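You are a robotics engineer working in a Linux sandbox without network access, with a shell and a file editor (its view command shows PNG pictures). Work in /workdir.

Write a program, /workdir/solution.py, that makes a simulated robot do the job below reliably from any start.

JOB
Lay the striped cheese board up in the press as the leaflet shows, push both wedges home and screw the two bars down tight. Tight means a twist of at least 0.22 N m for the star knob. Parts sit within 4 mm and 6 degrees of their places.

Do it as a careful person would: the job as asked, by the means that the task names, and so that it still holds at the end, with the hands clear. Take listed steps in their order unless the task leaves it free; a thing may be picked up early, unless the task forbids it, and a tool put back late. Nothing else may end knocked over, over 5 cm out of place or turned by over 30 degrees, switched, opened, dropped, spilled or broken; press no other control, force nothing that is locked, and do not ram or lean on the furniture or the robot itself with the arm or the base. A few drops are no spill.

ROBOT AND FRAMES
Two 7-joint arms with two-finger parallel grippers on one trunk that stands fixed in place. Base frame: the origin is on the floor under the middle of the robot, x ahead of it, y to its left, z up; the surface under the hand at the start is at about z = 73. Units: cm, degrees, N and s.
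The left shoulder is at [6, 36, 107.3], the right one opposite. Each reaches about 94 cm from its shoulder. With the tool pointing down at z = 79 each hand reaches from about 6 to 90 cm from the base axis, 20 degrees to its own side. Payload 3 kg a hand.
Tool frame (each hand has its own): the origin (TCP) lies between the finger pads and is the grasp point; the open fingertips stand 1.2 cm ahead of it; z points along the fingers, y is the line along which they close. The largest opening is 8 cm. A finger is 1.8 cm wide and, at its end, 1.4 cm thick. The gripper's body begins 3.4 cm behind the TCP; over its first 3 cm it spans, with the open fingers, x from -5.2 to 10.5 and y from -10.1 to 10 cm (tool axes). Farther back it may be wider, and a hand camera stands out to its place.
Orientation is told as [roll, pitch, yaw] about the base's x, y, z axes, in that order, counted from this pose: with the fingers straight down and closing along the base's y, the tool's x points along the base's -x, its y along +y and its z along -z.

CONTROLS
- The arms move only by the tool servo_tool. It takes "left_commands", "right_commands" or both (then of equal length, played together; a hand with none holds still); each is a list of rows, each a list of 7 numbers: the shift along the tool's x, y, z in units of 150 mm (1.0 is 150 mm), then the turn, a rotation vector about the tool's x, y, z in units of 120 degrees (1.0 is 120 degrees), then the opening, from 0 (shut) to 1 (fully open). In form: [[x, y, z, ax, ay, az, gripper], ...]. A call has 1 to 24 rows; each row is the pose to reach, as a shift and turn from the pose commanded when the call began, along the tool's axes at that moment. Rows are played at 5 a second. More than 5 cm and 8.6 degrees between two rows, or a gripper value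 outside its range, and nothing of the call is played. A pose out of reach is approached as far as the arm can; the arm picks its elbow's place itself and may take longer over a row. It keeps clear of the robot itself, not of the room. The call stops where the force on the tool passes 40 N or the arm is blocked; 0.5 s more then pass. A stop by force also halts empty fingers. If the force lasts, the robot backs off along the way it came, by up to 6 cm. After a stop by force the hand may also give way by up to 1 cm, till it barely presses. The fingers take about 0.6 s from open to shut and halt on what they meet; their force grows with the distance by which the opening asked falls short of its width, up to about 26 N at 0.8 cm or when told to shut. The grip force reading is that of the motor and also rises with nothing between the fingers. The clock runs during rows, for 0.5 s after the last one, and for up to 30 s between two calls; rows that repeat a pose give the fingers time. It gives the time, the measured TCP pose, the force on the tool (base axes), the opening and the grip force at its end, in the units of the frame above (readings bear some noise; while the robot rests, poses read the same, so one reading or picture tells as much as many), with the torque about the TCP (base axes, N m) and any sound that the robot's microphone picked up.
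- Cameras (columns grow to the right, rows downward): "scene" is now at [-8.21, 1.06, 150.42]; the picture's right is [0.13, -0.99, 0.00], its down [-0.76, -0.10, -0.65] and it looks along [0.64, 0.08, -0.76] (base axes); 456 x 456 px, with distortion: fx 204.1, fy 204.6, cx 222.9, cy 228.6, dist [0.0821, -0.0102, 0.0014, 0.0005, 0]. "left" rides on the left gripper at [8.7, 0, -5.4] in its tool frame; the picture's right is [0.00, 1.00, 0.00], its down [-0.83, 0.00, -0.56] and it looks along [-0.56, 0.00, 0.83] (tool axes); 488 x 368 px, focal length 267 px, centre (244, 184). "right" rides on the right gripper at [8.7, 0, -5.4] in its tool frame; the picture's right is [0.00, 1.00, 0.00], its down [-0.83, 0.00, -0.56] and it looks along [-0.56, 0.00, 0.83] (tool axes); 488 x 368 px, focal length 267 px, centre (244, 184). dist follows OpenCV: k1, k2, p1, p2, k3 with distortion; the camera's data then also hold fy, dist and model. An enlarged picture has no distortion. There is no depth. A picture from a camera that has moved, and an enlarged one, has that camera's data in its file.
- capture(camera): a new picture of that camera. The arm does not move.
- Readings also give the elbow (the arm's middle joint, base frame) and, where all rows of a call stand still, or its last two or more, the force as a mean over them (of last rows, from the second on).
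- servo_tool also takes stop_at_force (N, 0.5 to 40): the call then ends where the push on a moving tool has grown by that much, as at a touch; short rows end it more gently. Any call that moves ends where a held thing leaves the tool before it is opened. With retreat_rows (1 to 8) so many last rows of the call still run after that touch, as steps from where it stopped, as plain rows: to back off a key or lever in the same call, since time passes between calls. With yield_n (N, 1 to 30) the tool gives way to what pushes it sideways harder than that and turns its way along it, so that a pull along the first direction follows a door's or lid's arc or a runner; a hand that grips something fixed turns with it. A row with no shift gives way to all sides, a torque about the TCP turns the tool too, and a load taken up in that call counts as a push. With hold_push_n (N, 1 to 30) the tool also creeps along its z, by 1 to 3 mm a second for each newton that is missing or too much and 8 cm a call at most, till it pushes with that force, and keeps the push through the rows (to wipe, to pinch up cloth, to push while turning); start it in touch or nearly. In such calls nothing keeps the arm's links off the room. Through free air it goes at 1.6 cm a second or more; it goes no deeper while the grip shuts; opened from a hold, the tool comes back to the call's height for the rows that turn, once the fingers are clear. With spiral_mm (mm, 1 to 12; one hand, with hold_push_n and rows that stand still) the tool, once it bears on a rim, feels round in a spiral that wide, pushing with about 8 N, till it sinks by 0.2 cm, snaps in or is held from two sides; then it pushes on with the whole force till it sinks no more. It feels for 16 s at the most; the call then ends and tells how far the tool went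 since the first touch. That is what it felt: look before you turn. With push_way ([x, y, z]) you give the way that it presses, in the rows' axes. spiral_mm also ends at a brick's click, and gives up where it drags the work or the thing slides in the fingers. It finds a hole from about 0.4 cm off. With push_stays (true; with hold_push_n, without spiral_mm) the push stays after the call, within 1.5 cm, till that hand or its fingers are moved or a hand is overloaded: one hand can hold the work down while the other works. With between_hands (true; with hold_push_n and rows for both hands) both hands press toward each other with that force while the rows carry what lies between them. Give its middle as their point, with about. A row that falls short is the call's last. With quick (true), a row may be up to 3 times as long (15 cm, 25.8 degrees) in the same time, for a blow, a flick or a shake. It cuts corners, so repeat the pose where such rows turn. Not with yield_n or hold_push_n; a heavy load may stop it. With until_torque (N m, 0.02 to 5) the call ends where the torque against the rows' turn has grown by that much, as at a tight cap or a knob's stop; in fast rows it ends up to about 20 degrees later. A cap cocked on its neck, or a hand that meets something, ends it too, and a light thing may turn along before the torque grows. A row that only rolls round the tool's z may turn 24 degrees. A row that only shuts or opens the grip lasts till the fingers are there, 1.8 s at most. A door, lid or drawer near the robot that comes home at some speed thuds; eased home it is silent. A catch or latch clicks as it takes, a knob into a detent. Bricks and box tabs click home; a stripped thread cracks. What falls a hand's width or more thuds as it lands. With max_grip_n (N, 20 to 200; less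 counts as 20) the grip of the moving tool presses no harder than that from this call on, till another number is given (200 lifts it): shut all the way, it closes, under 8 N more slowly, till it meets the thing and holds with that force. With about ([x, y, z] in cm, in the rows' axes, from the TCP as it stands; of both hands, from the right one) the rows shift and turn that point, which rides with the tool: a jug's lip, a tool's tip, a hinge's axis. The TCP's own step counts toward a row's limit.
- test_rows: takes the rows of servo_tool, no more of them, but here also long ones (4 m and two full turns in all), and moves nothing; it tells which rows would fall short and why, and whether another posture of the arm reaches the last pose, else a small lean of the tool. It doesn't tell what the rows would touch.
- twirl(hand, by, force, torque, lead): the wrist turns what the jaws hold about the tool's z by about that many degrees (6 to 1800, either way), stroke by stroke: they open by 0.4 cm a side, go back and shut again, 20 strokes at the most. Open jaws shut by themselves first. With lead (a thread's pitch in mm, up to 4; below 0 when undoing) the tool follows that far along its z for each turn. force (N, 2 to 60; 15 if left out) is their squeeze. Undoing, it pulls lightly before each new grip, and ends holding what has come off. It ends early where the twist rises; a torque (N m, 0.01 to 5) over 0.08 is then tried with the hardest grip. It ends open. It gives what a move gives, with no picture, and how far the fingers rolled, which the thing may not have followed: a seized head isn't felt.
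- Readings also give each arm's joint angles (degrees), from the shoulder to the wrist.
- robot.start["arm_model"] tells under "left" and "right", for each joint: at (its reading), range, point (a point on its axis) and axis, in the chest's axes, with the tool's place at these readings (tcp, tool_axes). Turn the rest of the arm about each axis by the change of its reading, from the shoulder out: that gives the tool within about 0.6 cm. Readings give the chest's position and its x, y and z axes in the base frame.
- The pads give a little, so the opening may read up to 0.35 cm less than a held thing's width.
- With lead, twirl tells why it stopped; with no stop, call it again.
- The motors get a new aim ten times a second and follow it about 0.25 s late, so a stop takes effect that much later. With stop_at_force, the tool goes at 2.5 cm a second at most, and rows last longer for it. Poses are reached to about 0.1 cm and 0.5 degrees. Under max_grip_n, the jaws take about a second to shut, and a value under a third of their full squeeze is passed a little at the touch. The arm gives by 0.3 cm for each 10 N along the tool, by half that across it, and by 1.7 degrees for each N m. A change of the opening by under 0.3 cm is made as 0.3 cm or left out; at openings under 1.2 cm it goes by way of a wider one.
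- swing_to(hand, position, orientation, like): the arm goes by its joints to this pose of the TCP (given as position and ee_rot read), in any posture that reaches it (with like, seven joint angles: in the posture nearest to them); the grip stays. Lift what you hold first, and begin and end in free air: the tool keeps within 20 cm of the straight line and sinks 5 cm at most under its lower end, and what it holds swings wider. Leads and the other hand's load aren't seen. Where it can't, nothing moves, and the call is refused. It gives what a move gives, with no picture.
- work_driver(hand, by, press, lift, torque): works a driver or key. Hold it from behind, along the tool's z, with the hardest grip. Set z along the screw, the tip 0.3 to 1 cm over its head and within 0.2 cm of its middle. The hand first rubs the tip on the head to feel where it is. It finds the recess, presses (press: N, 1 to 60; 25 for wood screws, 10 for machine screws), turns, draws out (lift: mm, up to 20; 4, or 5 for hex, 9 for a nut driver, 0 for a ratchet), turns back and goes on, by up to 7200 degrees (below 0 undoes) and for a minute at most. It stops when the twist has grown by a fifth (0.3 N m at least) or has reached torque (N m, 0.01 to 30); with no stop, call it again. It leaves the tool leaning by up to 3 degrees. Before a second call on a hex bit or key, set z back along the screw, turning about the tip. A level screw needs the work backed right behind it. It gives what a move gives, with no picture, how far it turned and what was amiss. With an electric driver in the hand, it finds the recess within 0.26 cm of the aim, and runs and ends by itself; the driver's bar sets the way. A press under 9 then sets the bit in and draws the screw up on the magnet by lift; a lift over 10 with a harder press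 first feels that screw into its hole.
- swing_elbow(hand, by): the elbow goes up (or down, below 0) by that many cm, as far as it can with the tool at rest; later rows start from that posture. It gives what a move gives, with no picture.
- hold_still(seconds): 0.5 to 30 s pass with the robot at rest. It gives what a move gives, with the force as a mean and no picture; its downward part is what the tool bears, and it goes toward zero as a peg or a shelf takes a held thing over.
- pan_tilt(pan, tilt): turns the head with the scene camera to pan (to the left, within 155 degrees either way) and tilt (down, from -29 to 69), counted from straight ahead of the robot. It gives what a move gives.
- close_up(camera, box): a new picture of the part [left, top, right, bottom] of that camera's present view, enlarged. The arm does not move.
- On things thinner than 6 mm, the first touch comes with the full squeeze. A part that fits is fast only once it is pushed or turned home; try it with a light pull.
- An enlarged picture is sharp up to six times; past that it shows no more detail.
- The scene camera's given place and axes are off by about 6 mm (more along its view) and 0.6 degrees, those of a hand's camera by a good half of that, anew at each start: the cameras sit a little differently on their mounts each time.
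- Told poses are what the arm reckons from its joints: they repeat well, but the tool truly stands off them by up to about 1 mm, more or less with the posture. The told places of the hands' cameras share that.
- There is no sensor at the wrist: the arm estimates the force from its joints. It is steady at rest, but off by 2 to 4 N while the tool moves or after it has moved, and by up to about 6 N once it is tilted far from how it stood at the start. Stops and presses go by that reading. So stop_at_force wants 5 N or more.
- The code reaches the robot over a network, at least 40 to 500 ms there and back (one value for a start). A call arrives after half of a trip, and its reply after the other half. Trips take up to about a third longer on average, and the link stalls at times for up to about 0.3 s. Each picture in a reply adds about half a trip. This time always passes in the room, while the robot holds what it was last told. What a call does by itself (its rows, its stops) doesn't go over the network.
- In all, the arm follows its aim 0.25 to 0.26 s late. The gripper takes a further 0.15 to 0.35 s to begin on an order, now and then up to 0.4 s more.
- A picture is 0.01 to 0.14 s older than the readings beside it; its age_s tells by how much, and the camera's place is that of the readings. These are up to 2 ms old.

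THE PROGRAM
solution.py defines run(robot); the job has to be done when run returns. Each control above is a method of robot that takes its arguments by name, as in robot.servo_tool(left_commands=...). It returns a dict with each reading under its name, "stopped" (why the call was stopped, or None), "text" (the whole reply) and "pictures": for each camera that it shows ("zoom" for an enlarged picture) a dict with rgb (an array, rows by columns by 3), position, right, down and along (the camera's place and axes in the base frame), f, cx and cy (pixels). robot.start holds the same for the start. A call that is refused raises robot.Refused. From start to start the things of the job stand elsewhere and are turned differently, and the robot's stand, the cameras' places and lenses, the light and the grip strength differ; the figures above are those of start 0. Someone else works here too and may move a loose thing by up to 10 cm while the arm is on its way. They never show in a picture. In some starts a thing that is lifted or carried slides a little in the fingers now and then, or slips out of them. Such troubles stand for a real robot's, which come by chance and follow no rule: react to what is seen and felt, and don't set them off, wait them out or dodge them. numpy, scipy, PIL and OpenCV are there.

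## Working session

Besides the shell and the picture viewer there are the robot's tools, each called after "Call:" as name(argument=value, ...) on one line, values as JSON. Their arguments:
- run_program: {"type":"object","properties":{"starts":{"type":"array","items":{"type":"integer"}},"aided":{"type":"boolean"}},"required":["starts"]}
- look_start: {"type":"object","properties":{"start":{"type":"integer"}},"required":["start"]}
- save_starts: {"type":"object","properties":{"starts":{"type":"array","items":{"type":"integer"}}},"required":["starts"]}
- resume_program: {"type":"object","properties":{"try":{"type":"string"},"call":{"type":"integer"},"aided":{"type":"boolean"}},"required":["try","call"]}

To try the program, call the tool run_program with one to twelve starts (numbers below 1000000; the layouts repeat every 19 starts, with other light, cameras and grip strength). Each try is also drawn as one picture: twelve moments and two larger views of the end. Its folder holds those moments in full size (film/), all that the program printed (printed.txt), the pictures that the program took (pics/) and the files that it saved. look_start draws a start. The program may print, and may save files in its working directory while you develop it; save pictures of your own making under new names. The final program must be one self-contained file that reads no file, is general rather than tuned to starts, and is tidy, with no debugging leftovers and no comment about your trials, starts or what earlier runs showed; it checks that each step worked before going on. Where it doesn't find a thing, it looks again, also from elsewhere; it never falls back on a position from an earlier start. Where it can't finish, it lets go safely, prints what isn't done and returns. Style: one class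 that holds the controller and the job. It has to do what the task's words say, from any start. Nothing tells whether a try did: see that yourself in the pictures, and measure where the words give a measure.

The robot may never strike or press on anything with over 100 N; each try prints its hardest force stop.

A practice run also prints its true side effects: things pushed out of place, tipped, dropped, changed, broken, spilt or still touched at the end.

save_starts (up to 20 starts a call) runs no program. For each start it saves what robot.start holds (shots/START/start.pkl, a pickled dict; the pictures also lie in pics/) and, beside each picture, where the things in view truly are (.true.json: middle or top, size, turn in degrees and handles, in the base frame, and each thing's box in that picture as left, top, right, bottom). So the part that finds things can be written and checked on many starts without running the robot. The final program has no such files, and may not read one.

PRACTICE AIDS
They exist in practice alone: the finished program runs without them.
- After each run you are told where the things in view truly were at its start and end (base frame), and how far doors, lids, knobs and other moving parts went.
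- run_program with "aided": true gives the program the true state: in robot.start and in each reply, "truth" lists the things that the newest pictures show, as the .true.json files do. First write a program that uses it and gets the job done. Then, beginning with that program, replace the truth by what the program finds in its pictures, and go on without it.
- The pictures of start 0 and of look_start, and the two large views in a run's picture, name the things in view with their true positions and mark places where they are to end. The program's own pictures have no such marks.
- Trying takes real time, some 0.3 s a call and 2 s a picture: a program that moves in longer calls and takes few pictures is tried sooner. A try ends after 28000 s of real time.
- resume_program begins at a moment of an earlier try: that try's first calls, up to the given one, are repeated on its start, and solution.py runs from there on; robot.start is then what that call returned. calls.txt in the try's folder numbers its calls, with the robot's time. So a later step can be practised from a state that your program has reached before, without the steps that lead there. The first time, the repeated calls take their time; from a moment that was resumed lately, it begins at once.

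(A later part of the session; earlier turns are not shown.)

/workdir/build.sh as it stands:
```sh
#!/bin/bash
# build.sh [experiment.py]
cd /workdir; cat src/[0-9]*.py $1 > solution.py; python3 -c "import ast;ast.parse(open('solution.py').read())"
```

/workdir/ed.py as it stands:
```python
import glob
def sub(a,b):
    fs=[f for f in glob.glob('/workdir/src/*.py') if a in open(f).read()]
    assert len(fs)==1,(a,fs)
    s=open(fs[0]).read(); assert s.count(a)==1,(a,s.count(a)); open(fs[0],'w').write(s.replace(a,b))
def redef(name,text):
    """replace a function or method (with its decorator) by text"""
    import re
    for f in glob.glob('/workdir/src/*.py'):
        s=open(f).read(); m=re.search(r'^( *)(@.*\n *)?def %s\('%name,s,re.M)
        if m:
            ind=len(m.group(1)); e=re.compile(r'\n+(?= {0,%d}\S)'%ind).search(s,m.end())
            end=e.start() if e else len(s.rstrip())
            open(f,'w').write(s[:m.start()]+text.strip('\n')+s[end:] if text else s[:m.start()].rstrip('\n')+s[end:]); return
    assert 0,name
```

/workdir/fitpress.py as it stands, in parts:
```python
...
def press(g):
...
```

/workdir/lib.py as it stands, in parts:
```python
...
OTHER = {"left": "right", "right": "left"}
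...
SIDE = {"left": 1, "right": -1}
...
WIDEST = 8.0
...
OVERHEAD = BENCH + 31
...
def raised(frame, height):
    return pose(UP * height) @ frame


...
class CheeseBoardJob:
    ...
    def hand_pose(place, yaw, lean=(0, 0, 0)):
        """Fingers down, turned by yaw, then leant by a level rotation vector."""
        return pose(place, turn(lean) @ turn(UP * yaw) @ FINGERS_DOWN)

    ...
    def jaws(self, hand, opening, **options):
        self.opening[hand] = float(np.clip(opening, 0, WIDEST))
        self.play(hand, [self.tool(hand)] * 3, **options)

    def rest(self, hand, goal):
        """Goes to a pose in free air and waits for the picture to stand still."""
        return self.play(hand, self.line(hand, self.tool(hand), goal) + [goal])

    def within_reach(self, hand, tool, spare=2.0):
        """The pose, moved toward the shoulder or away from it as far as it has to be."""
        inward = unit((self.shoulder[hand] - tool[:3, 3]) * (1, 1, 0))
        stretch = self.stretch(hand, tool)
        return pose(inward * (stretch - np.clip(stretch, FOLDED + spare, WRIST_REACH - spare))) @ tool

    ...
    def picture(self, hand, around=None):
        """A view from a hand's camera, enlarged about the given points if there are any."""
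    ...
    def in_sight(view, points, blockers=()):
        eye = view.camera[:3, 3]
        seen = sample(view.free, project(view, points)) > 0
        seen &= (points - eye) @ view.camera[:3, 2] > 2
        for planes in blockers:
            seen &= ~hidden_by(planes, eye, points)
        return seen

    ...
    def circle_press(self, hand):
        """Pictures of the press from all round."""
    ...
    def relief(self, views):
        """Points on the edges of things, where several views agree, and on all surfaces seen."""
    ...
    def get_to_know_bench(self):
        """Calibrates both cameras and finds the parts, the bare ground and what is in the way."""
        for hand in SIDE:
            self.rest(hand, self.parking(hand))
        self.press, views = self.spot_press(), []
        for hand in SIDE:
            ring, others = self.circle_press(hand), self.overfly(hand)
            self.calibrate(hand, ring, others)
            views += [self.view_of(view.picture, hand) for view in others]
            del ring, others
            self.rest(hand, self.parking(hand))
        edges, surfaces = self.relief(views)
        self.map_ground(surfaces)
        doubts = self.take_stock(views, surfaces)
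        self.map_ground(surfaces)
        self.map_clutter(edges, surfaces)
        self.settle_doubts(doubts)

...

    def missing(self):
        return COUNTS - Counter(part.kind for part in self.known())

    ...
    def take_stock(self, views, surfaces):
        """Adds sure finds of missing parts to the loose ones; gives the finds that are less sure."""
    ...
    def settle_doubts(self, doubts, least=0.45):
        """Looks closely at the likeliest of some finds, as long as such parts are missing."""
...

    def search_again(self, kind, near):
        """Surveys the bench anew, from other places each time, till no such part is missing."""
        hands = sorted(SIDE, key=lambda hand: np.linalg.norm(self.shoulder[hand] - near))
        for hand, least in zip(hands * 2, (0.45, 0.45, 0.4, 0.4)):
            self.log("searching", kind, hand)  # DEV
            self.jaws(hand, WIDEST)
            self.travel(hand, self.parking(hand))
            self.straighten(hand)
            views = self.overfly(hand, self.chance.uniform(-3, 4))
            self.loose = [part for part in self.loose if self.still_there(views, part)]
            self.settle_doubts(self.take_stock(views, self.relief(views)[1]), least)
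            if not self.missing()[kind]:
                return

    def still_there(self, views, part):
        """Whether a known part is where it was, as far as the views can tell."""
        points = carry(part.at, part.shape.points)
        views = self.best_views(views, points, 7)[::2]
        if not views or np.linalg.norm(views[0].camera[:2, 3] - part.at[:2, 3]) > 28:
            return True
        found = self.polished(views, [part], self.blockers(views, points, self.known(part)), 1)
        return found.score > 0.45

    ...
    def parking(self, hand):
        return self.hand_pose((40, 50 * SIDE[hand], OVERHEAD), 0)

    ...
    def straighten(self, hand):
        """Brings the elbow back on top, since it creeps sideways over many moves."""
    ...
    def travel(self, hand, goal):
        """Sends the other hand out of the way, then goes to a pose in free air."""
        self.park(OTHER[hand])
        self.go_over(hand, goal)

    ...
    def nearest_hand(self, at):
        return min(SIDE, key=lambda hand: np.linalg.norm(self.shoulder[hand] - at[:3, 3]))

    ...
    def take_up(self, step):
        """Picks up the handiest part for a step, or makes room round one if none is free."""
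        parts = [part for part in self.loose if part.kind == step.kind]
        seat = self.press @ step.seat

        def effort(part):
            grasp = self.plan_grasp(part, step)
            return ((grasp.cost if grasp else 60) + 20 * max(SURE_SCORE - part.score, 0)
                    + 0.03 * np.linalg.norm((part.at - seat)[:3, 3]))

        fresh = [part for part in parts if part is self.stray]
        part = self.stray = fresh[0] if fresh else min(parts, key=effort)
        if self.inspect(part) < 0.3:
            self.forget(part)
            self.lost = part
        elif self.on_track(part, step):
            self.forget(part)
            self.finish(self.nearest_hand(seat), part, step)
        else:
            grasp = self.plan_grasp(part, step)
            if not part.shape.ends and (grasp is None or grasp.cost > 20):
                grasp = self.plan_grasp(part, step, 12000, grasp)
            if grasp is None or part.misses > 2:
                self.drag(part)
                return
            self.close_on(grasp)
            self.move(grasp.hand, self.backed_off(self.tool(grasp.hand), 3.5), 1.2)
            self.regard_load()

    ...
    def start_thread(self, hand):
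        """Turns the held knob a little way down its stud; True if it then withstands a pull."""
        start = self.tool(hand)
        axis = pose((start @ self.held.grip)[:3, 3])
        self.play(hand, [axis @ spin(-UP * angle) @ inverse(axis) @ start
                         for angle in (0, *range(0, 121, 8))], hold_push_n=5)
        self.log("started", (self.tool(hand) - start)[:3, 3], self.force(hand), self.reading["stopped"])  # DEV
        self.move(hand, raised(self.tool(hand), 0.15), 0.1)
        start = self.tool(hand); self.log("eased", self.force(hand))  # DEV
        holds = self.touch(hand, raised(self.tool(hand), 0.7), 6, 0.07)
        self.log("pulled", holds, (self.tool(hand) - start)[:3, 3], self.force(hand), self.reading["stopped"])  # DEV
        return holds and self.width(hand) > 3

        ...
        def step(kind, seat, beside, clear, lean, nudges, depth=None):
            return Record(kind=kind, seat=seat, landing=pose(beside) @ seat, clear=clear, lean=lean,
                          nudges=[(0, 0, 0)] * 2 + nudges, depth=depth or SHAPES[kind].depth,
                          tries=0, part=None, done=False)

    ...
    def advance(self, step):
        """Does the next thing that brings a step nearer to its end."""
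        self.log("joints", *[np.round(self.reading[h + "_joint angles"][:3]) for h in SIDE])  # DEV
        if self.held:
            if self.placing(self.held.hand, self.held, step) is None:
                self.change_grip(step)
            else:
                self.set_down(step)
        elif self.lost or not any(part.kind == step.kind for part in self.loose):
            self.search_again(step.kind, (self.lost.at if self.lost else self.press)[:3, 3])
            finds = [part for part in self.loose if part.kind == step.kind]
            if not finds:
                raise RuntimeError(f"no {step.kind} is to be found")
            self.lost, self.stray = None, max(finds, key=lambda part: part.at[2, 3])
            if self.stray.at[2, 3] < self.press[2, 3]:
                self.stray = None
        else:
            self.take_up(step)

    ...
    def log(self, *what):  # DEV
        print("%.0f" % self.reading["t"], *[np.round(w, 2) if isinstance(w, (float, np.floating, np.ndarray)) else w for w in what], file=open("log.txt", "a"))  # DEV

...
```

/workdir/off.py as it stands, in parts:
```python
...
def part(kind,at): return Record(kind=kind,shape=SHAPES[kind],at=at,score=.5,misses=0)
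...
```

```bash
cd /workdir && cat > p5.py <<'E'
from ed import *
sub('raised(self.tool(hand), 0.7), 6, 0.07)','raised(self.tool(hand), 1.4), 6, 0.07)')
redef('overfly','''
    def half_bench(self, hand, shift=0):
        """The rows and columns of places from which a hand sees its half of the bench."""
        x, y = self.press[:2, 3]
        return (x + np.array([12, -4 - shift, -22 - 2 * shift]),
                y + SIDE[hand] * (np.arange(4, 50, 7) + shift))

    def overfly(self, hand, rows, columns):
        """Overlapping pictures of the bench, taken along a zigzag."""
        views, farthest = [], self.press[0, 3] + 12
        for row, x in enumerate(np.clip(rows, 30, farthest)):
            for stop, y in enumerate(columns[::-1 if row % 2 else 1]):
                tool = self.hand_pose((x + 2.5 * (-1) ** stop, y, OVERHEAD), 0,
                                      (0, 0.41 * (farthest - x), 0))
                self.rest(hand, self.within_reach(hand, tool))
                views.append(self.picture(hand))
        return views
''')
sub('self.circle_press(hand), self.overfly(hand)','self.circle_press(hand), self.overfly(hand, *self.half_bench(hand))')
redef('search_again','''
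    def search_again(self, kind, at):
        """Searches round a pose, then all the bench from ever new places, for a kind of part."""
        first, (x, y) = self.nearest_hand(at), at[:2, 3]
        rounds = [(first, (min(x, 80) - np.array([2, 11]), np.clip(y, -42, 42) + np.r_[-10:11:7]))]
        rounds += [(hand, self.half_bench(hand, shift + self.chance.uniform(0, 2)))
                   for shift in (1, 4, -3) for hand in (first, OTHER[first])]
        for count, (hand, places) in enumerate(rounds):
            self.log("searching", kind, hand)  # DEV
            self.jaws(hand, WIDEST)
            self.travel(hand, self.parking(hand))
            self.straighten(hand)
            views = self.overfly(hand, *places)
            self.loose = [part for part in self.loose if self.still_there(views, part)]
            doubts = self.take_stock(views, self.relief(views)[1])
            self.settle_doubts(doubts, 0.45 if count < 3 else 0.4)
            if not self.missing()[kind] or count > 1 and self.lying(kind):
                return
''')
sub('''    def missing(self):''','''    def lying(self, kind):
        return [part for part in self.loose if part.kind == kind]

    def missing(self):''')
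sub('''        elif self.lost or not any(part.kind == step.kind for part in self.loose):
            self.search_again(step.kind, (self.lost.at if self.lost else self.press)[:3, 3])
            finds = [part for part in self.loose if part.kind == step.kind]
            if not finds:
                raise RuntimeError(f"no {step.kind} is to be found")
            self.lost, self.stray = None, max(finds, key=lambda part: part.at[2, 3])
            if self.stray.at[2, 3] < self.press[2, 3]:
                self.stray = None
''','''        elif self.lost or not self.lying(step.kind):
            self.search_again(step.kind, self.lost.at if self.lost else self.press)
            if not self.lying(step.kind):
                raise RuntimeError(f"no {step.kind} is to be found")
            on_press = [part for part in self.lying(step.kind) if part.at[2, 3] > self.press[2, 3]]
            self.lost, self.stray = None, on_press[0] if on_press else None
''')
sub('''        parts = [part for part in self.loose if part.kind == step.kind]
        seat = self.press @ step.seat
''','''        parts, seat = self.lying(step.kind), self.press @ step.seat
''')
sub('''        if not views or np.linalg.norm(views[0].camera[:2, 3] - part.at[:2, 3]) > 28:
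''','''        views = [view for view in views if self.in_sight(view, points).mean() > 0.7]
        if len(views) < 2 or np.linalg.norm(views[0].camera[:2, 3] - part.at[:2, 3]) > 28:
''')
E
python3 p5.py; ./build.sh; python3 lint.py
```

```text
unused ['__init__']
long [498, 626, 794, 981, 1025, 1081, 1180, 1201, 1339, 1701]
```

Call:
run_program(starts=[0,2,13,14,15,12,10,6], aided=true)

```text
start 0: the program ran to its end; ended at 1715 s after 653 calls; force stops 0; side effects: none; picture: runs/023_start0/film.png
truly, at the start (base frame, cm): brown hardwood strip middle [68.5, 23.8, 75.3], turned -91.0 degrees; cream hardwood strip middle [68.8, -20.6, 75.3], turned -89.0 degrees; red hardwood strip middle [69.1, 33.0, 75.3], turned -90.0 degrees; cream hardwood strip middle [45.5, 40.1, 74.7], turned -164.0 degrees; orange hardwood strip middle [68.8, -11.4, 75.3], turned -89.0 degrees; brown hardwood strip middle [69.1, -25.2, 75.3], turned -90.0 degrees; orange hardwood strip middle [68.5, 42.2, 75.3], turned -91.0 degrees; cream hardwood strip middle [43.4, -17.0, 74.1], turned -179.0 degrees; red hardwood strip middle [69.1, -29.8, 75.3], turned -90.0 degrees; cream hardwood strip middle [68.5, 46.8, 75.3], turned -91.0 degrees; brown hardwood strip middle [68.8, 37.6, 75.3], turned -89.0 degrees; oak wedge middle [87.6, -32.1, 76.5], turned -4.0 degrees; oak wedge middle [84.3, -39.8, 76.2], turned 40.0 degrees; clamping bar middle [53.0, 36.2, 75.4], turned -90.0 degrees; clamping bar middle [49.2, -23.3, 75.4], turned -93.0 degrees; star knob middle [87.6, 50.2, 75.3], turned -138.0 degrees
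truly, at the end (base frame, cm): brown hardwood strip middle [66.3, -0.9, 78.0], turned -90.0 degrees; cream hardwood strip middle [66.2, 11.7, 78.0], turned -90.0 degrees; red hardwood strip middle [66.4, 13.1, 78.0], turned -90.0 degrees; cream hardwood strip middle [66.3, 3.7, 78.0], turned 90.0 degrees; orange hardwood strip middle [66.3, 5.5, 78.0], turned -90.0 degrees; brown hardwood strip middle [66.2, 7.7, 78.0], turned -90.0 degrees; orange hardwood strip middle [66.2, 9.9, 78.0], turned -90.0 degrees; cream hardwood strip middle [66.3, 0.9, 78.0], turned 90.0 degrees; red hardwood strip middle [66.2, 2.3, 78.0], turned -90.0 degrees; cream hardwood strip middle [66.4, 14.5, 78.0], turned -90.0 degrees; brown hardwood strip middle [66.3, 16.3, 78.0], turned -90.0 degrees; oak wedge middle [78.1, -30.2, 75.7], turned -24.0 degrees; oak wedge middle [84.3, -39.8, 76.2], turned 40.0 degrees; clamping bar middle [53.0, 36.2, 75.4], turned -90.0 degrees; clamping bar middle [49.2, -23.3, 75.4], turned -93.0 degrees; star knob middle [87.6, 50.2, 75.3], turned -138.0 degrees
Trying again: the wedge is not where it was
Trying again: a wedge lies where no hand can get at it
Trying again: a wedge lies where no hand can get at it
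Trying again: a wedge lies where no hand can get at it
Trying again: a wedge lies where no hand can get at it
Trying again: a wedge lies where no hand can get at it
Trying again: a wedge lies where no hand can get at it
Trying again: a wedge lies where no hand can get at it
Trying again: a wedge lies where no hand can get at it
Trying again: a wedge lies where no hand can get at it
Trying again: a wedge lies where no hand can get at it
Trying again: a wedge lies where no hand can get at it
Trying again: a wedge lies where no hand can get at it
Trying again: a wedge lies where no hand can get at it
Trying again: a wedge lies where no hand can get at it
Trying again: a wedge lies where no hand can get at it
Trying again: a wedge lies where no hand can get at it
Trying again: a wedge lies where no hand can get at it
Trying again: a wedge lies where no hand can get at it
Trying again: a wedge lies where no hand can get at it
Trying again: a wedge lies where no hand can get at it
Trying again: a wedge lies where no hand can get at it
Trying again: a wedge lies where no hand can get at it
Trying again: a wedge lies where no hand can get at it
Trying again: a wedge lies where no hand can get at it
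Stopped: a wedge will not go to its place. Not in place: {'wedge': 2, 'bar': 2, 'knob': 4}

start 2: the program ran to its end; ended at 2482 s after 1079 calls; force stops 0; side effects: none; picture: runs/023_start2/film.png
truly, at the start (base frame, cm): brown hardwood strip middle [68.5, 13.8, 75.3], turned -91.0 degrees; cream hardwood strip middle [68.8, -30.6, 75.3], turned -89.0 degrees; red hardwood strip middle [44.8, 23.0, 74.8], turned -154.0 degrees; cream hardwood strip middle [68.5, 18.4, 75.3], turned -91.0 degrees; orange hardwood strip middle [46.2, -5.7, 74.9], turned -20.0 degrees; brown hardwood strip middle [69.1, -35.2, 75.3], turned -90.0 degrees; orange hardwood strip middle [68.5, 32.2, 75.3], turned -91.0 degrees; cream hardwood strip middle [68.8, -26.0, 75.3], turned -89.0 degrees; red hardwood strip middle [69.1, -39.8, 75.3], turned -90.0 degrees; cream hardwood strip middle [68.5, 36.8, 75.3], turned -91.0 degrees; brown hardwood strip middle [67.5, 24.7, 75.3], turned 77.0 degrees; oak wedge middle [78.7, -53.0, 74.2], turned -96.0 degrees; oak wedge middle [87.1, -42.7, 76.5], turned 108.0 degrees; clamping bar middle [53.0, 26.2, 75.4], turned -90.0 degrees; clamping bar middle [53.0, -33.8, 75.4], turned -90.0 degrees; star knob middle [83.0, 39.2, 75.3], turned 72.0 degrees
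truly, at the end (base frame, cm): brown hardwood strip middle [66.1, -10.7, 78.0], turned -90.0 degrees; cream hardwood strip middle [66.0, 1.9, 78.0], turned -90.0 degrees; red hardwood strip middle [66.1, 3.3, 78.0], turned 90.0 degrees; cream hardwood strip middle [66.0, 4.7, 78.0], turned -90.0 degrees; orange hardwood strip middle [66.0, -4.3, 78.0], turned 90.0 degrees; brown hardwood strip middle [66.1, -2.1, 78.0], turned -90.0 degrees; orange hardwood strip middle [66.0, 0.1, 78.0], turned -90.0 degrees; cream hardwood strip middle [66.0, -8.9, 78.0], turned -90.0 degrees; red hardwood strip middle [66.1, -7.5, 78.0], turned -90.0 degrees; cream hardwood strip middle [66.1, -6.1, 78.0], turned -90.0 degrees; brown hardwood strip middle [66.1, 6.5, 78.0], turned 90.0 degrees; oak wedge middle [62.8, -13.4, 79.2], turned -90.0 degrees; oak wedge middle [69.4, -13.4, 79.2], turned -88.0 degrees; clamping bar middle [57.8, -3.6, 80.3], turned -90.0 degrees; clamping bar middle [74.3, -3.5, 80.3], turned -90.0 degrees; star knob middle [74.3, 8.6, 82.6], turned -75.0 degrees
Trying again: the cream is not where it was
Trying again: the cream slipped out

start 13: the program ran to its end; ended at 2507 s after 1183 calls; force stops 0; side effects: none; picture: runs/023_start13/film.png
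truly, at the start (base frame, cm): brown hardwood strip middle [63.1, 16.9, 75.3], turned -80.0 degrees; cream hardwood strip middle [68.8, -30.6, 75.3], turned -89.0 degrees; red hardwood strip middle [69.1, 23.0, 75.3], turned -90.0 degrees; cream hardwood strip middle [46.0, 18.3, 73.7], turned 89.0 degrees; orange hardwood strip middle [68.8, -21.4, 75.3], turned -89.0 degrees; brown hardwood strip middle [69.1, -35.2, 75.3], turned -90.0 degrees; orange hardwood strip middle [68.5, 32.2, 75.3], turned -91.0 degrees; cream hardwood strip middle [68.8, -26.0, 75.3], turned -89.0 degrees; red hardwood strip middle [69.1, -39.8, 75.3], turned -90.0 degrees; cream hardwood strip middle [68.5, 36.8, 75.3], turned -91.0 degrees; brown hardwood strip middle [70.3, 26.7, 75.3], turned 93.0 degrees; oak wedge middle [82.7, -44.7, 76.5], turned -102.0 degrees; oak wedge middle [86.1, -32.5, 76.5], turned -7.0 degrees; clamping bar middle [43.1, 12.5, 74.2], turned -89.0 degrees; clamping bar middle [46.0, -23.1, 74.2], turned 91.0 degrees; star knob middle [88.3, 39.5, 75.3], turned -57.0 degrees
truly, at the end (base frame, cm): brown hardwood strip middle [52.4, -36.6, 78.0], turned 6.0 degrees; cream hardwood strip middle [39.9, -37.9, 77.3], turned -174.0 degrees; red hardwood strip middle [38.5, -38.1, 77.2], turned 6.0 degrees; cream hardwood strip middle [37.1, -38.3, 77.2], turned 6.0 degrees; orange hardwood strip middle [41.7, -37.7, 77.4], turned -174.0 degrees; brown hardwood strip middle [43.9, -37.5, 77.5], turned -174.0 degrees; orange hardwood strip middle [46.1, -37.3, 77.6], turned -174.0 degrees; cream hardwood strip middle [47.9, -37.0, 77.7], turned -174.0 degrees; red hardwood strip middle [49.3, -37.0, 77.8], turned -174.0 degrees; cream hardwood strip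 middle [50.6, -36.8, 77.9], turned -174.0 degrees; brown hardwood strip middle [35.3, -38.4, 77.1], turned 6.0 degrees; oak wedge middle [33.0, -42.0, 78.2], turned -174.0 degrees; oak wedge middle [32.3, -35.4, 78.1], turned -174.0 degrees; clamping bar middle [43.1, -45.9, 79.7], turned -174.0 degrees; clamping bar middle [41.5, -29.5, 79.7], turned 6.0 degrees; star knob middle [30.9, -47.1, 81.5], turned -28.0 degrees
Trying again: stopped in row 14 (right hand): the held thing left the tool; the commanded pose is now the measured one
Trying again: something lies where the bench was bare
Stopped: a knob will not go to its place. Not in place: {'knob': 3}

start 14: the program ran to its end; ended at 2335 s after 970 calls; force stops 0; side effects: none; picture: runs/023_start14/film.png
truly, at the start (base frame, cm): brown hardwood strip middle [68.5, 23.8, 75.3], turned -91.0 degrees; cream hardwood strip middle [68.8, -20.6, 75.3], turned -89.0 degrees; red hardwood strip middle [44.0, 38.7, 73.7], turned 158.0 degrees; cream hardwood strip middle [68.5, 28.4, 75.3], turned -91.0 degrees; orange hardwood strip middle [68.8, -11.4, 75.3], turned -89.0 degrees; brown hardwood strip middle [69.1, -25.2, 75.3], turned -90.0 degrees; orange hardwood strip middle [68.5, 42.2, 75.3], turned -91.0 degrees; cream hardwood strip middle [68.8, -16.0, 75.3], turned -89.0 degrees; red hardwood strip middle [70.9, -33.4, 75.3], turned 69.0 degrees; cream hardwood strip middle [68.5, 46.8, 75.3], turned -91.0 degrees; brown hardwood strip middle [68.8, 37.6, 75.3], turned -89.0 degrees; oak wedge middle [92.5, -21.8, 76.5], turned 93.0 degrees; oak wedge middle [86.3, -30.3, 76.5], turned -136.0 degrees; clamping bar middle [53.0, 36.2, 75.4], turned -90.0 degrees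; clamping bar middle [53.0, -23.8, 75.4], turned -90.0 degrees; star knob middle [91.1, 47.5, 75.3], turned -8.0 degrees
truly, at the end (base frame, cm): brown hardwood strip middle [66.0, -0.9, 78.0], turned -90.0 degrees; cream hardwood strip middle [66.0, 3.7, 78.0], turned -90.0 degrees; red hardwood strip middle [66.1, 2.3, 78.0], turned -90.0 degrees; cream hardwood strip middle [66.2, 14.5, 78.0], turned -90.0 degrees; orange hardwood strip middle [66.0, 5.5, 78.0], turned -90.0 degrees; brown hardwood strip middle [66.0, 7.7, 78.0], turned -90.0 degrees; orange hardwood strip middle [66.1, 9.9, 78.0], turned -90.0 degrees; cream hardwood strip middle [66.1, 11.7, 78.0], turned -90.0 degrees; red hardwood strip middle [66.2, 13.1, 78.0], turned 90.0 degrees; cream hardwood strip middle [66.1, 0.9, 78.0], turned -90.0 degrees; brown hardwood strip middle [66.2, 16.3, 78.0], turned -90.0 degrees; oak wedge middle [62.7, -3.5, 79.2], turned -91.0 degrees; oak wedge middle [69.3, -3.6, 79.2], turned -89.0 degrees; clamping bar middle [57.9, 6.2, 80.3], turned -91.0 degrees; clamping bar middle [74.3, 6.2, 80.3], turned -91.0 degrees; star knob middle [57.8, -5.9, 82.6], turned 63.0 degrees
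Trying again: the orange slipped out

start 15: the program ran to its end; ended at 2744 s after 1217 calls; force stops 1, the hardest at 42 N; side effects: none; picture: runs/023_start15/film.png
truly, at the start (base frame, cm): brown hardwood strip middle [68.5, 18.8, 75.3], turned -91.0 degrees; cream hardwood strip middle [68.8, -25.6, 75.3], turned -89.0 degrees; red hardwood strip middle [69.1, 28.0, 75.3], turned -90.0 degrees; cream hardwood strip middle [44.5, 28.4, 74.7], turned -159.0 degrees; orange hardwood strip middle [68.8, -16.4, 75.3], turned -89.0 degrees; brown hardwood strip middle [69.1, -30.2, 75.3], turned -90.0 degrees; orange hardwood strip middle [68.5, 37.2, 75.3], turned -91.0 degrees; cream hardwood strip middle [68.8, -21.0, 75.3], turned -89.0 degrees; red hardwood strip middle [69.1, -34.8, 75.3], turned -90.0 degrees; cream hardwood strip middle [68.5, 41.8, 75.3], turned -91.0 degrees; brown hardwood strip middle [68.8, 32.6, 75.3], turned -89.0 degrees; oak wedge middle [89.7, -30.6, 76.5], turned -99.0 degrees; oak wedge middle [84.4, -41.8, 76.5], turned -140.0 degrees; clamping bar middle [44.0, 0.6, 74.3], turned 95.0 degrees; clamping bar middle [53.0, -28.8, 75.4], turned -90.0 degrees; star knob middle [94.0, 32.9, 75.3], turned -147.0 degrees
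truly, at the end (base frame, cm): brown hardwood strip middle [66.3, -5.9, 78.0], turned -90.0 degrees; cream hardwood strip middle [66.2, 6.7, 78.0], turned -90.0 degrees; red hardwood strip middle [66.3, 8.1, 78.0], turned -90.0 degrees; cream hardwood strip middle [66.3, -4.1, 78.0], turned 90.0 degrees; orange hardwood strip middle [66.3, 0.5, 78.0], turned -90.0 degrees; brown hardwood strip middle [66.3, 11.3, 78.0], turned -90.0 degrees; orange hardwood strip middle [66.2, 4.9, 78.0], turned -90.0 degrees; cream hardwood strip middle [66.2, 9.5, 78.0], turned -90.0 degrees; red hardwood strip middle [66.3, -2.7, 78.0], turned -90.0 degrees; cream hardwood strip middle [66.4, -1.3, 78.0], turned -90.0 degrees; brown hardwood strip middle [66.4, 2.7, 78.0], turned -90.0 degrees; oak wedge middle [69.6, -8.5, 79.2], turned -90.0 degrees; oak wedge middle [63.0, -8.6, 79.2], turned -90.0 degrees; clamping bar middle [58.1, 1.2, 80.3], turned 90.0 degrees; clamping bar middle [74.5, 1.3, 80.3], turned -90.0 degrees; star knob middle [58.1, 13.4, 82.7], turned 168.0 degrees
Trying again: the right arm falls short
Trying again: the knob is not where it was
Trying again: the knob is not where it was
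Trying again: the right arm falls short
Trying again: the fingers find no room round the knob
Trying again: the knob is not where it was
Trying again: the fingers find no room round the knob
Trying again: the knob is not where it was
Trying again: the right arm falls short
Trying again: the knob is not where it was
Trying again: the right arm falls short
Trying again: the right arm falls short
Trying again: the right arm falls short
Trying again: the right arm falls short
Trying again: the knob is not where it was
Trying again: the fingers find no room round the knob
Trying again: the fingers find no room round the knob
Trying again: the knob is not where it was
Trying again: the knob is not where it was
Trying again: the knob is not where it was
Trying again: the fingers find no room round the knob
Trying again: the knob is not where it was
Trying again: the right arm falls short
Trying again: the right arm falls short
Stopped: a knob will not go to its place. Not in place: {'knob': 1}

start 12: the program ran to its end; ended at 2381 s after 1053 calls; force stops 0; side effects: none; picture: runs/023_start12/film.png
truly, at the start (base frame, cm): brown hardwood strip middle [68.5, 23.8, 75.3], turned -91.0 degrees; cream hardwood strip middle [68.8, -20.6, 75.3], turned -89.0 degrees; red hardwood strip middle [69.1, 33.0, 75.3], turned -90.0 degrees; cream hardwood strip middle [50.1, 39.4, 75.3], turned 152.0 degrees; orange hardwood strip middle [68.8, -11.4, 75.3], turned -89.0 degrees; brown hardwood strip middle [55.3, -27.3, 75.3], turned -180.0 degrees; orange hardwood strip middle [68.5, 42.2, 75.3], turned -91.0 degrees; cream hardwood strip middle [68.8, -16.0, 75.3], turned -89.0 degrees; red hardwood strip middle [69.1, -29.8, 75.3], turned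 -90.0 degrees; cream hardwood strip middle [68.5, 46.8, 75.3], turned -91.0 degrees; brown hardwood strip middle [68.8, 37.6, 75.3], turned -89.0 degrees; oak wedge middle [85.1, -29.2, 76.5], turned -117.0 degrees; oak wedge middle [93.4, -27.2, 76.5], turned 136.0 degrees; clamping bar middle [43.1, 13.6, 75.0], turned -126.0 degrees; clamping bar middle [43.3, -18.8, 74.2], turned 100.0 degrees; star knob middle [91.8, 46.2, 75.3], turned 158.0 degrees
truly, at the end (base frame, cm): brown hardwood strip middle [66.0, -0.9, 78.0], turned -89.0 degrees; cream hardwood strip middle [65.9, 3.7, 78.0], turned -89.0 degrees; red hardwood strip middle [65.9, 13.1, 78.0], turned -89.0 degrees; cream hardwood strip middle [65.9, 11.7, 78.0], turned -89.0 degrees; orange hardwood strip middle [66.0, 5.5, 78.0], turned -89.0 degrees; brown hardwood strip middle [65.9, 7.7, 78.0], turned 91.0 degrees; orange hardwood strip middle [65.8, 9.9, 78.0], turned -89.0 degrees; cream hardwood strip middle [65.8, 14.5, 78.0], turned -89.0 degrees; red hardwood strip middle [66.0, 2.3, 78.0], turned -89.0 degrees; cream hardwood strip middle [66.0, 0.9, 78.0], turned -89.0 degrees; brown hardwood strip middle [65.8, 16.3, 78.0], turned -89.0 degrees; oak wedge middle [69.4, -3.5, 79.2], turned -89.0 degrees; oak wedge middle [62.8, -3.6, 79.2], turned -89.0 degrees; clamping bar middle [74.1, 6.2, 80.3], turned -89.0 degrees; clamping bar middle [57.7, 6.2, 80.3], turned 90.0 degrees; star knob middle [57.6, 18.3, 82.6], turned 127.0 degrees
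Trying again: stopped in row 9 (left hand): the held thing left the tool; the commanded pose is now the measured one
Trying again: the knob is not where it was
Trying again: the fingers find no room round the knob
Trying again: the fingers find no room round the knob
Trying again: the fingers find no room round the knob

start 10: the program ran to its end; ended at 2103 s after 905 calls; force stops 0; side effects: none; picture: runs/023_start10/film.png
truly, at the start (base frame, cm): brown hardwood strip middle [68.5, 13.8, 75.3], turned -91.0 degrees; cream hardwood strip middle [68.8, -30.6, 75.3], turned -89.0 degrees; red hardwood strip middle [69.1, 23.0, 75.3], turned -90.0 degrees; cream hardwood strip middle [68.5, 18.4, 75.3], turned -91.0 degrees; orange hardwood strip middle [68.8, -21.4, 75.3], turned -89.0 degrees; brown hardwood strip middle [69.1, -35.2, 75.3], turned -90.0 degrees; orange hardwood strip middle [68.5, 32.2, 75.3], turned -91.0 degrees; cream hardwood strip middle [68.8, -26.0, 75.3], turned -89.0 degrees; red hardwood strip middle [69.1, -39.8, 75.3], turned -90.0 degrees; cream hardwood strip middle [68.5, 36.8, 75.3], turned -91.0 degrees; brown hardwood strip middle [68.8, 27.6, 75.3], turned -89.0 degrees; oak wedge middle [91.9, -35.9, 76.5], turned -119.0 degrees; oak wedge middle [86.3, -42.2, 76.5], turned 12.0 degrees; clamping bar middle [43.8, 22.0, 74.9], turned 70.0 degrees; clamping bar middle [46.0, -16.2, 74.2], turned -87.0 degrees; star knob middle [91.8, 27.7, 75.3], turned 151.0 degrees
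truly, at the end (base frame, cm): brown hardwood strip middle [66.1, -10.9, 78.0], turned -90.0 degrees; cream hardwood strip middle [66.1, -6.3, 78.0], turned -90.0 degrees; red hardwood strip middle [66.1, 3.1, 78.0], turned -90.0 degrees; cream hardwood strip middle [66.2, 4.5, 78.0], turned -90.0 degrees; orange hardwood strip middle [66.1, -4.5, 78.0], turned -90.0 degrees; brown hardwood strip middle [66.1, -2.3, 78.0], turned -90.0 degrees; orange hardwood strip middle [66.1, -0.1, 78.0], turned -90.0 degrees; cream hardwood strip middle [66.1, 1.7, 78.0], turned -90.0 degrees; red hardwood strip middle [66.1, -7.7, 78.0], turned -90.0 degrees; cream hardwood strip middle [66.1, -9.1, 78.0], turned -90.0 degrees; brown hardwood strip middle [66.1, 6.3, 78.0], turned -90.0 degrees; oak wedge middle [62.9, -13.6, 79.2], turned -90.0 degrees; oak wedge middle [69.5, -13.6, 79.2], turned -90.0 degrees; clamping bar middle [74.3, -3.8, 80.3], turned 90.0 degrees; clamping bar middle [57.9, -3.9, 80.3], turned -90.0 degrees; star knob middle [58.0, -16.0, 82.6], turned 63.0 degrees
Trying again: stopped in row 7 (left hand): the held thing left the tool; the commanded pose is now the measured one

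start 6: the program ran to its end; ended at 1409 s after 993 calls; force stops 0; side effects: none; picture: runs/023_start6/film.png
truly, at the start (base frame, cm): brown hardwood strip middle [68.5, 18.8, 75.3], turned -91.0 degrees; cream hardwood strip middle [68.8, -25.6, 75.3], turned -89.0 degrees; red hardwood strip middle [69.1, 28.0, 75.3], turned -90.0 degrees; cream hardwood strip middle [68.5, 23.4, 75.3], turned -91.0 degrees; orange hardwood strip middle [68.8, -16.4, 75.3], turned -89.0 degrees; brown hardwood strip middle [69.1, -30.2, 75.3], turned -90.0 degrees; orange hardwood strip middle [68.5, 37.2, 75.3], turned -91.0 degrees; cream hardwood strip middle [68.8, -21.0, 75.3], turned -89.0 degrees; red hardwood strip middle [69.1, -34.8, 75.3], turned -90.0 degrees; cream hardwood strip middle [55.1, 30.3, 75.3], turned 0.0 degrees; brown hardwood strip middle [68.8, 32.6, 75.3], turned -89.0 degrees; oak wedge middle [81.2, -40.4, 76.5], turned 23.0 degrees; oak wedge middle [88.3, -38.7, 76.5], turned 81.0 degrees; clamping bar middle [46.7, 16.6, 75.1], turned 71.0 degrees; clamping bar middle [53.0, -28.8, 75.4], turned -90.0 degrees; star knob middle [84.8, 45.0, 75.3], turned 24.0 degrees
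truly, at the end (base frame, cm): brown hardwood strip middle [66.2, -5.9, 78.0], turned -90.0 degrees; cream hardwood strip middle [66.4, -1.3, 78.0], turned -90.0 degrees; red hardwood strip middle [66.3, 8.1, 78.0], turned -90.0 degrees; cream hardwood strip middle [66.4, 9.5, 78.0], turned -90.0 degrees; orange hardwood strip middle [66.3, 0.5, 78.0], turned -90.0 degrees; brown hardwood strip middle [66.4, 2.7, 78.0], turned -90.0 degrees; orange hardwood strip middle [66.3, 4.9, 78.0], turned -90.0 degrees; cream hardwood strip middle [66.4, 6.7, 78.0], turned -90.0 degrees; red hardwood strip middle [66.3, -2.7, 78.0], turned -90.0 degrees; cream hardwood strip middle [66.4, -4.1, 78.0], turned 90.0 degrees; brown hardwood strip middle [66.4, 11.3, 78.0], turned 90.0 degrees; oak wedge middle [69.6, -8.6, 79.2], turned -89.0 degrees; oak wedge middle [63.0, -8.6, 79.2], turned -90.0 degrees; clamping bar middle [64.1, 32.1, 75.4], turned 120.0 degrees; clamping bar middle [74.6, 1.3, 80.3], turned -90.0 degrees; star knob middle [84.8, 45.0, 75.3], turned 24.0 degrees
Trying again: the brown is not where it was
Stopped: a bar will not go to its place. Not in place: {'bar': 1, 'knob': 4}
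```

```bash
cd /workdir; ls src; wc -l src/*; cat lg.sh; cat build.sh; cat x.py; ls runs | tail -20
```

```text
00_head.py
05_const.py
10_geom.py
20_shapes.py
30_motion.py
40_see.py
45_press.py
48_relief.py
50_survey.py
55_stock.py
60_room.py
65_pick.py
67_regrip.py
70_job.py
89_dev.py
90_run.py
    18 src/00_head.py
    48 src/05_const.py
   213 src/10_geom.py
   116 src/20_shapes.py
   103 src/30_motion.py
   155 src/40_see.py
    97 src/45_press.py
    61 src/48_relief.py
   235 src/50_survey.py
   117 src/55_stock.py
   101 src/60_room.py
   206 src/65_pick.py
   179 src/67_regrip.py
   317 src/70_job.py
    25 src/89_dev.py
    16 src/90_run.py
  2007 total
#!/bin/bash
# lg.sh run_glob checkpoint lines [width]   or  lg.sh run t=T lines
if [[ $2 == t=* ]]; then C="\$1+0>=${2#t=}{p=1} p"; else C="/CHECKPOINT $2 /{p=1} p"; fi
grep -v "^   call" runs/$1/log.txt | awk "$C" | head -$3 | sed 's/  */ /g; s/\[ /[/g; s/ \]/]/g; s/np.float64//; s/array//; s/and): the force on the tool changed by as muc/F/; s/ERR \[[^]]*[0-9][0-9]\.[^]]*\].*//' | cut -c1-${4:-160}
#!/bin/bash
# build.sh [experiment.py]
cd /workdir; cat src/[0-9]*.py $1 > solution.py; python3 -c "import ast;ast.parse(open('solution.py').read())"
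WANTED = lambda job, step: step.kind == "knob"
TIME_CAP = 1300
def _finish(self, hand, part, step):
    if self.held: self.screw(hand, 150)
    part.at = self.press @ step.landing; step.part = part; self.seated.append(part); step.done = True
    self.inspect(part); self.log("on stud", carry(inverse(self.press), part.at[:3, 3]))
CheeseBoardJob.finish = _finish
021_start1
021_start10
021_start11
021_start12
021_start17
021_start18
021_start6
021_start9
022_start1
022_start11
022_start5
022_start9
023_start0
023_start10
023_start12
023_start13
023_start14
023_start15
023_start2
023_start6
```

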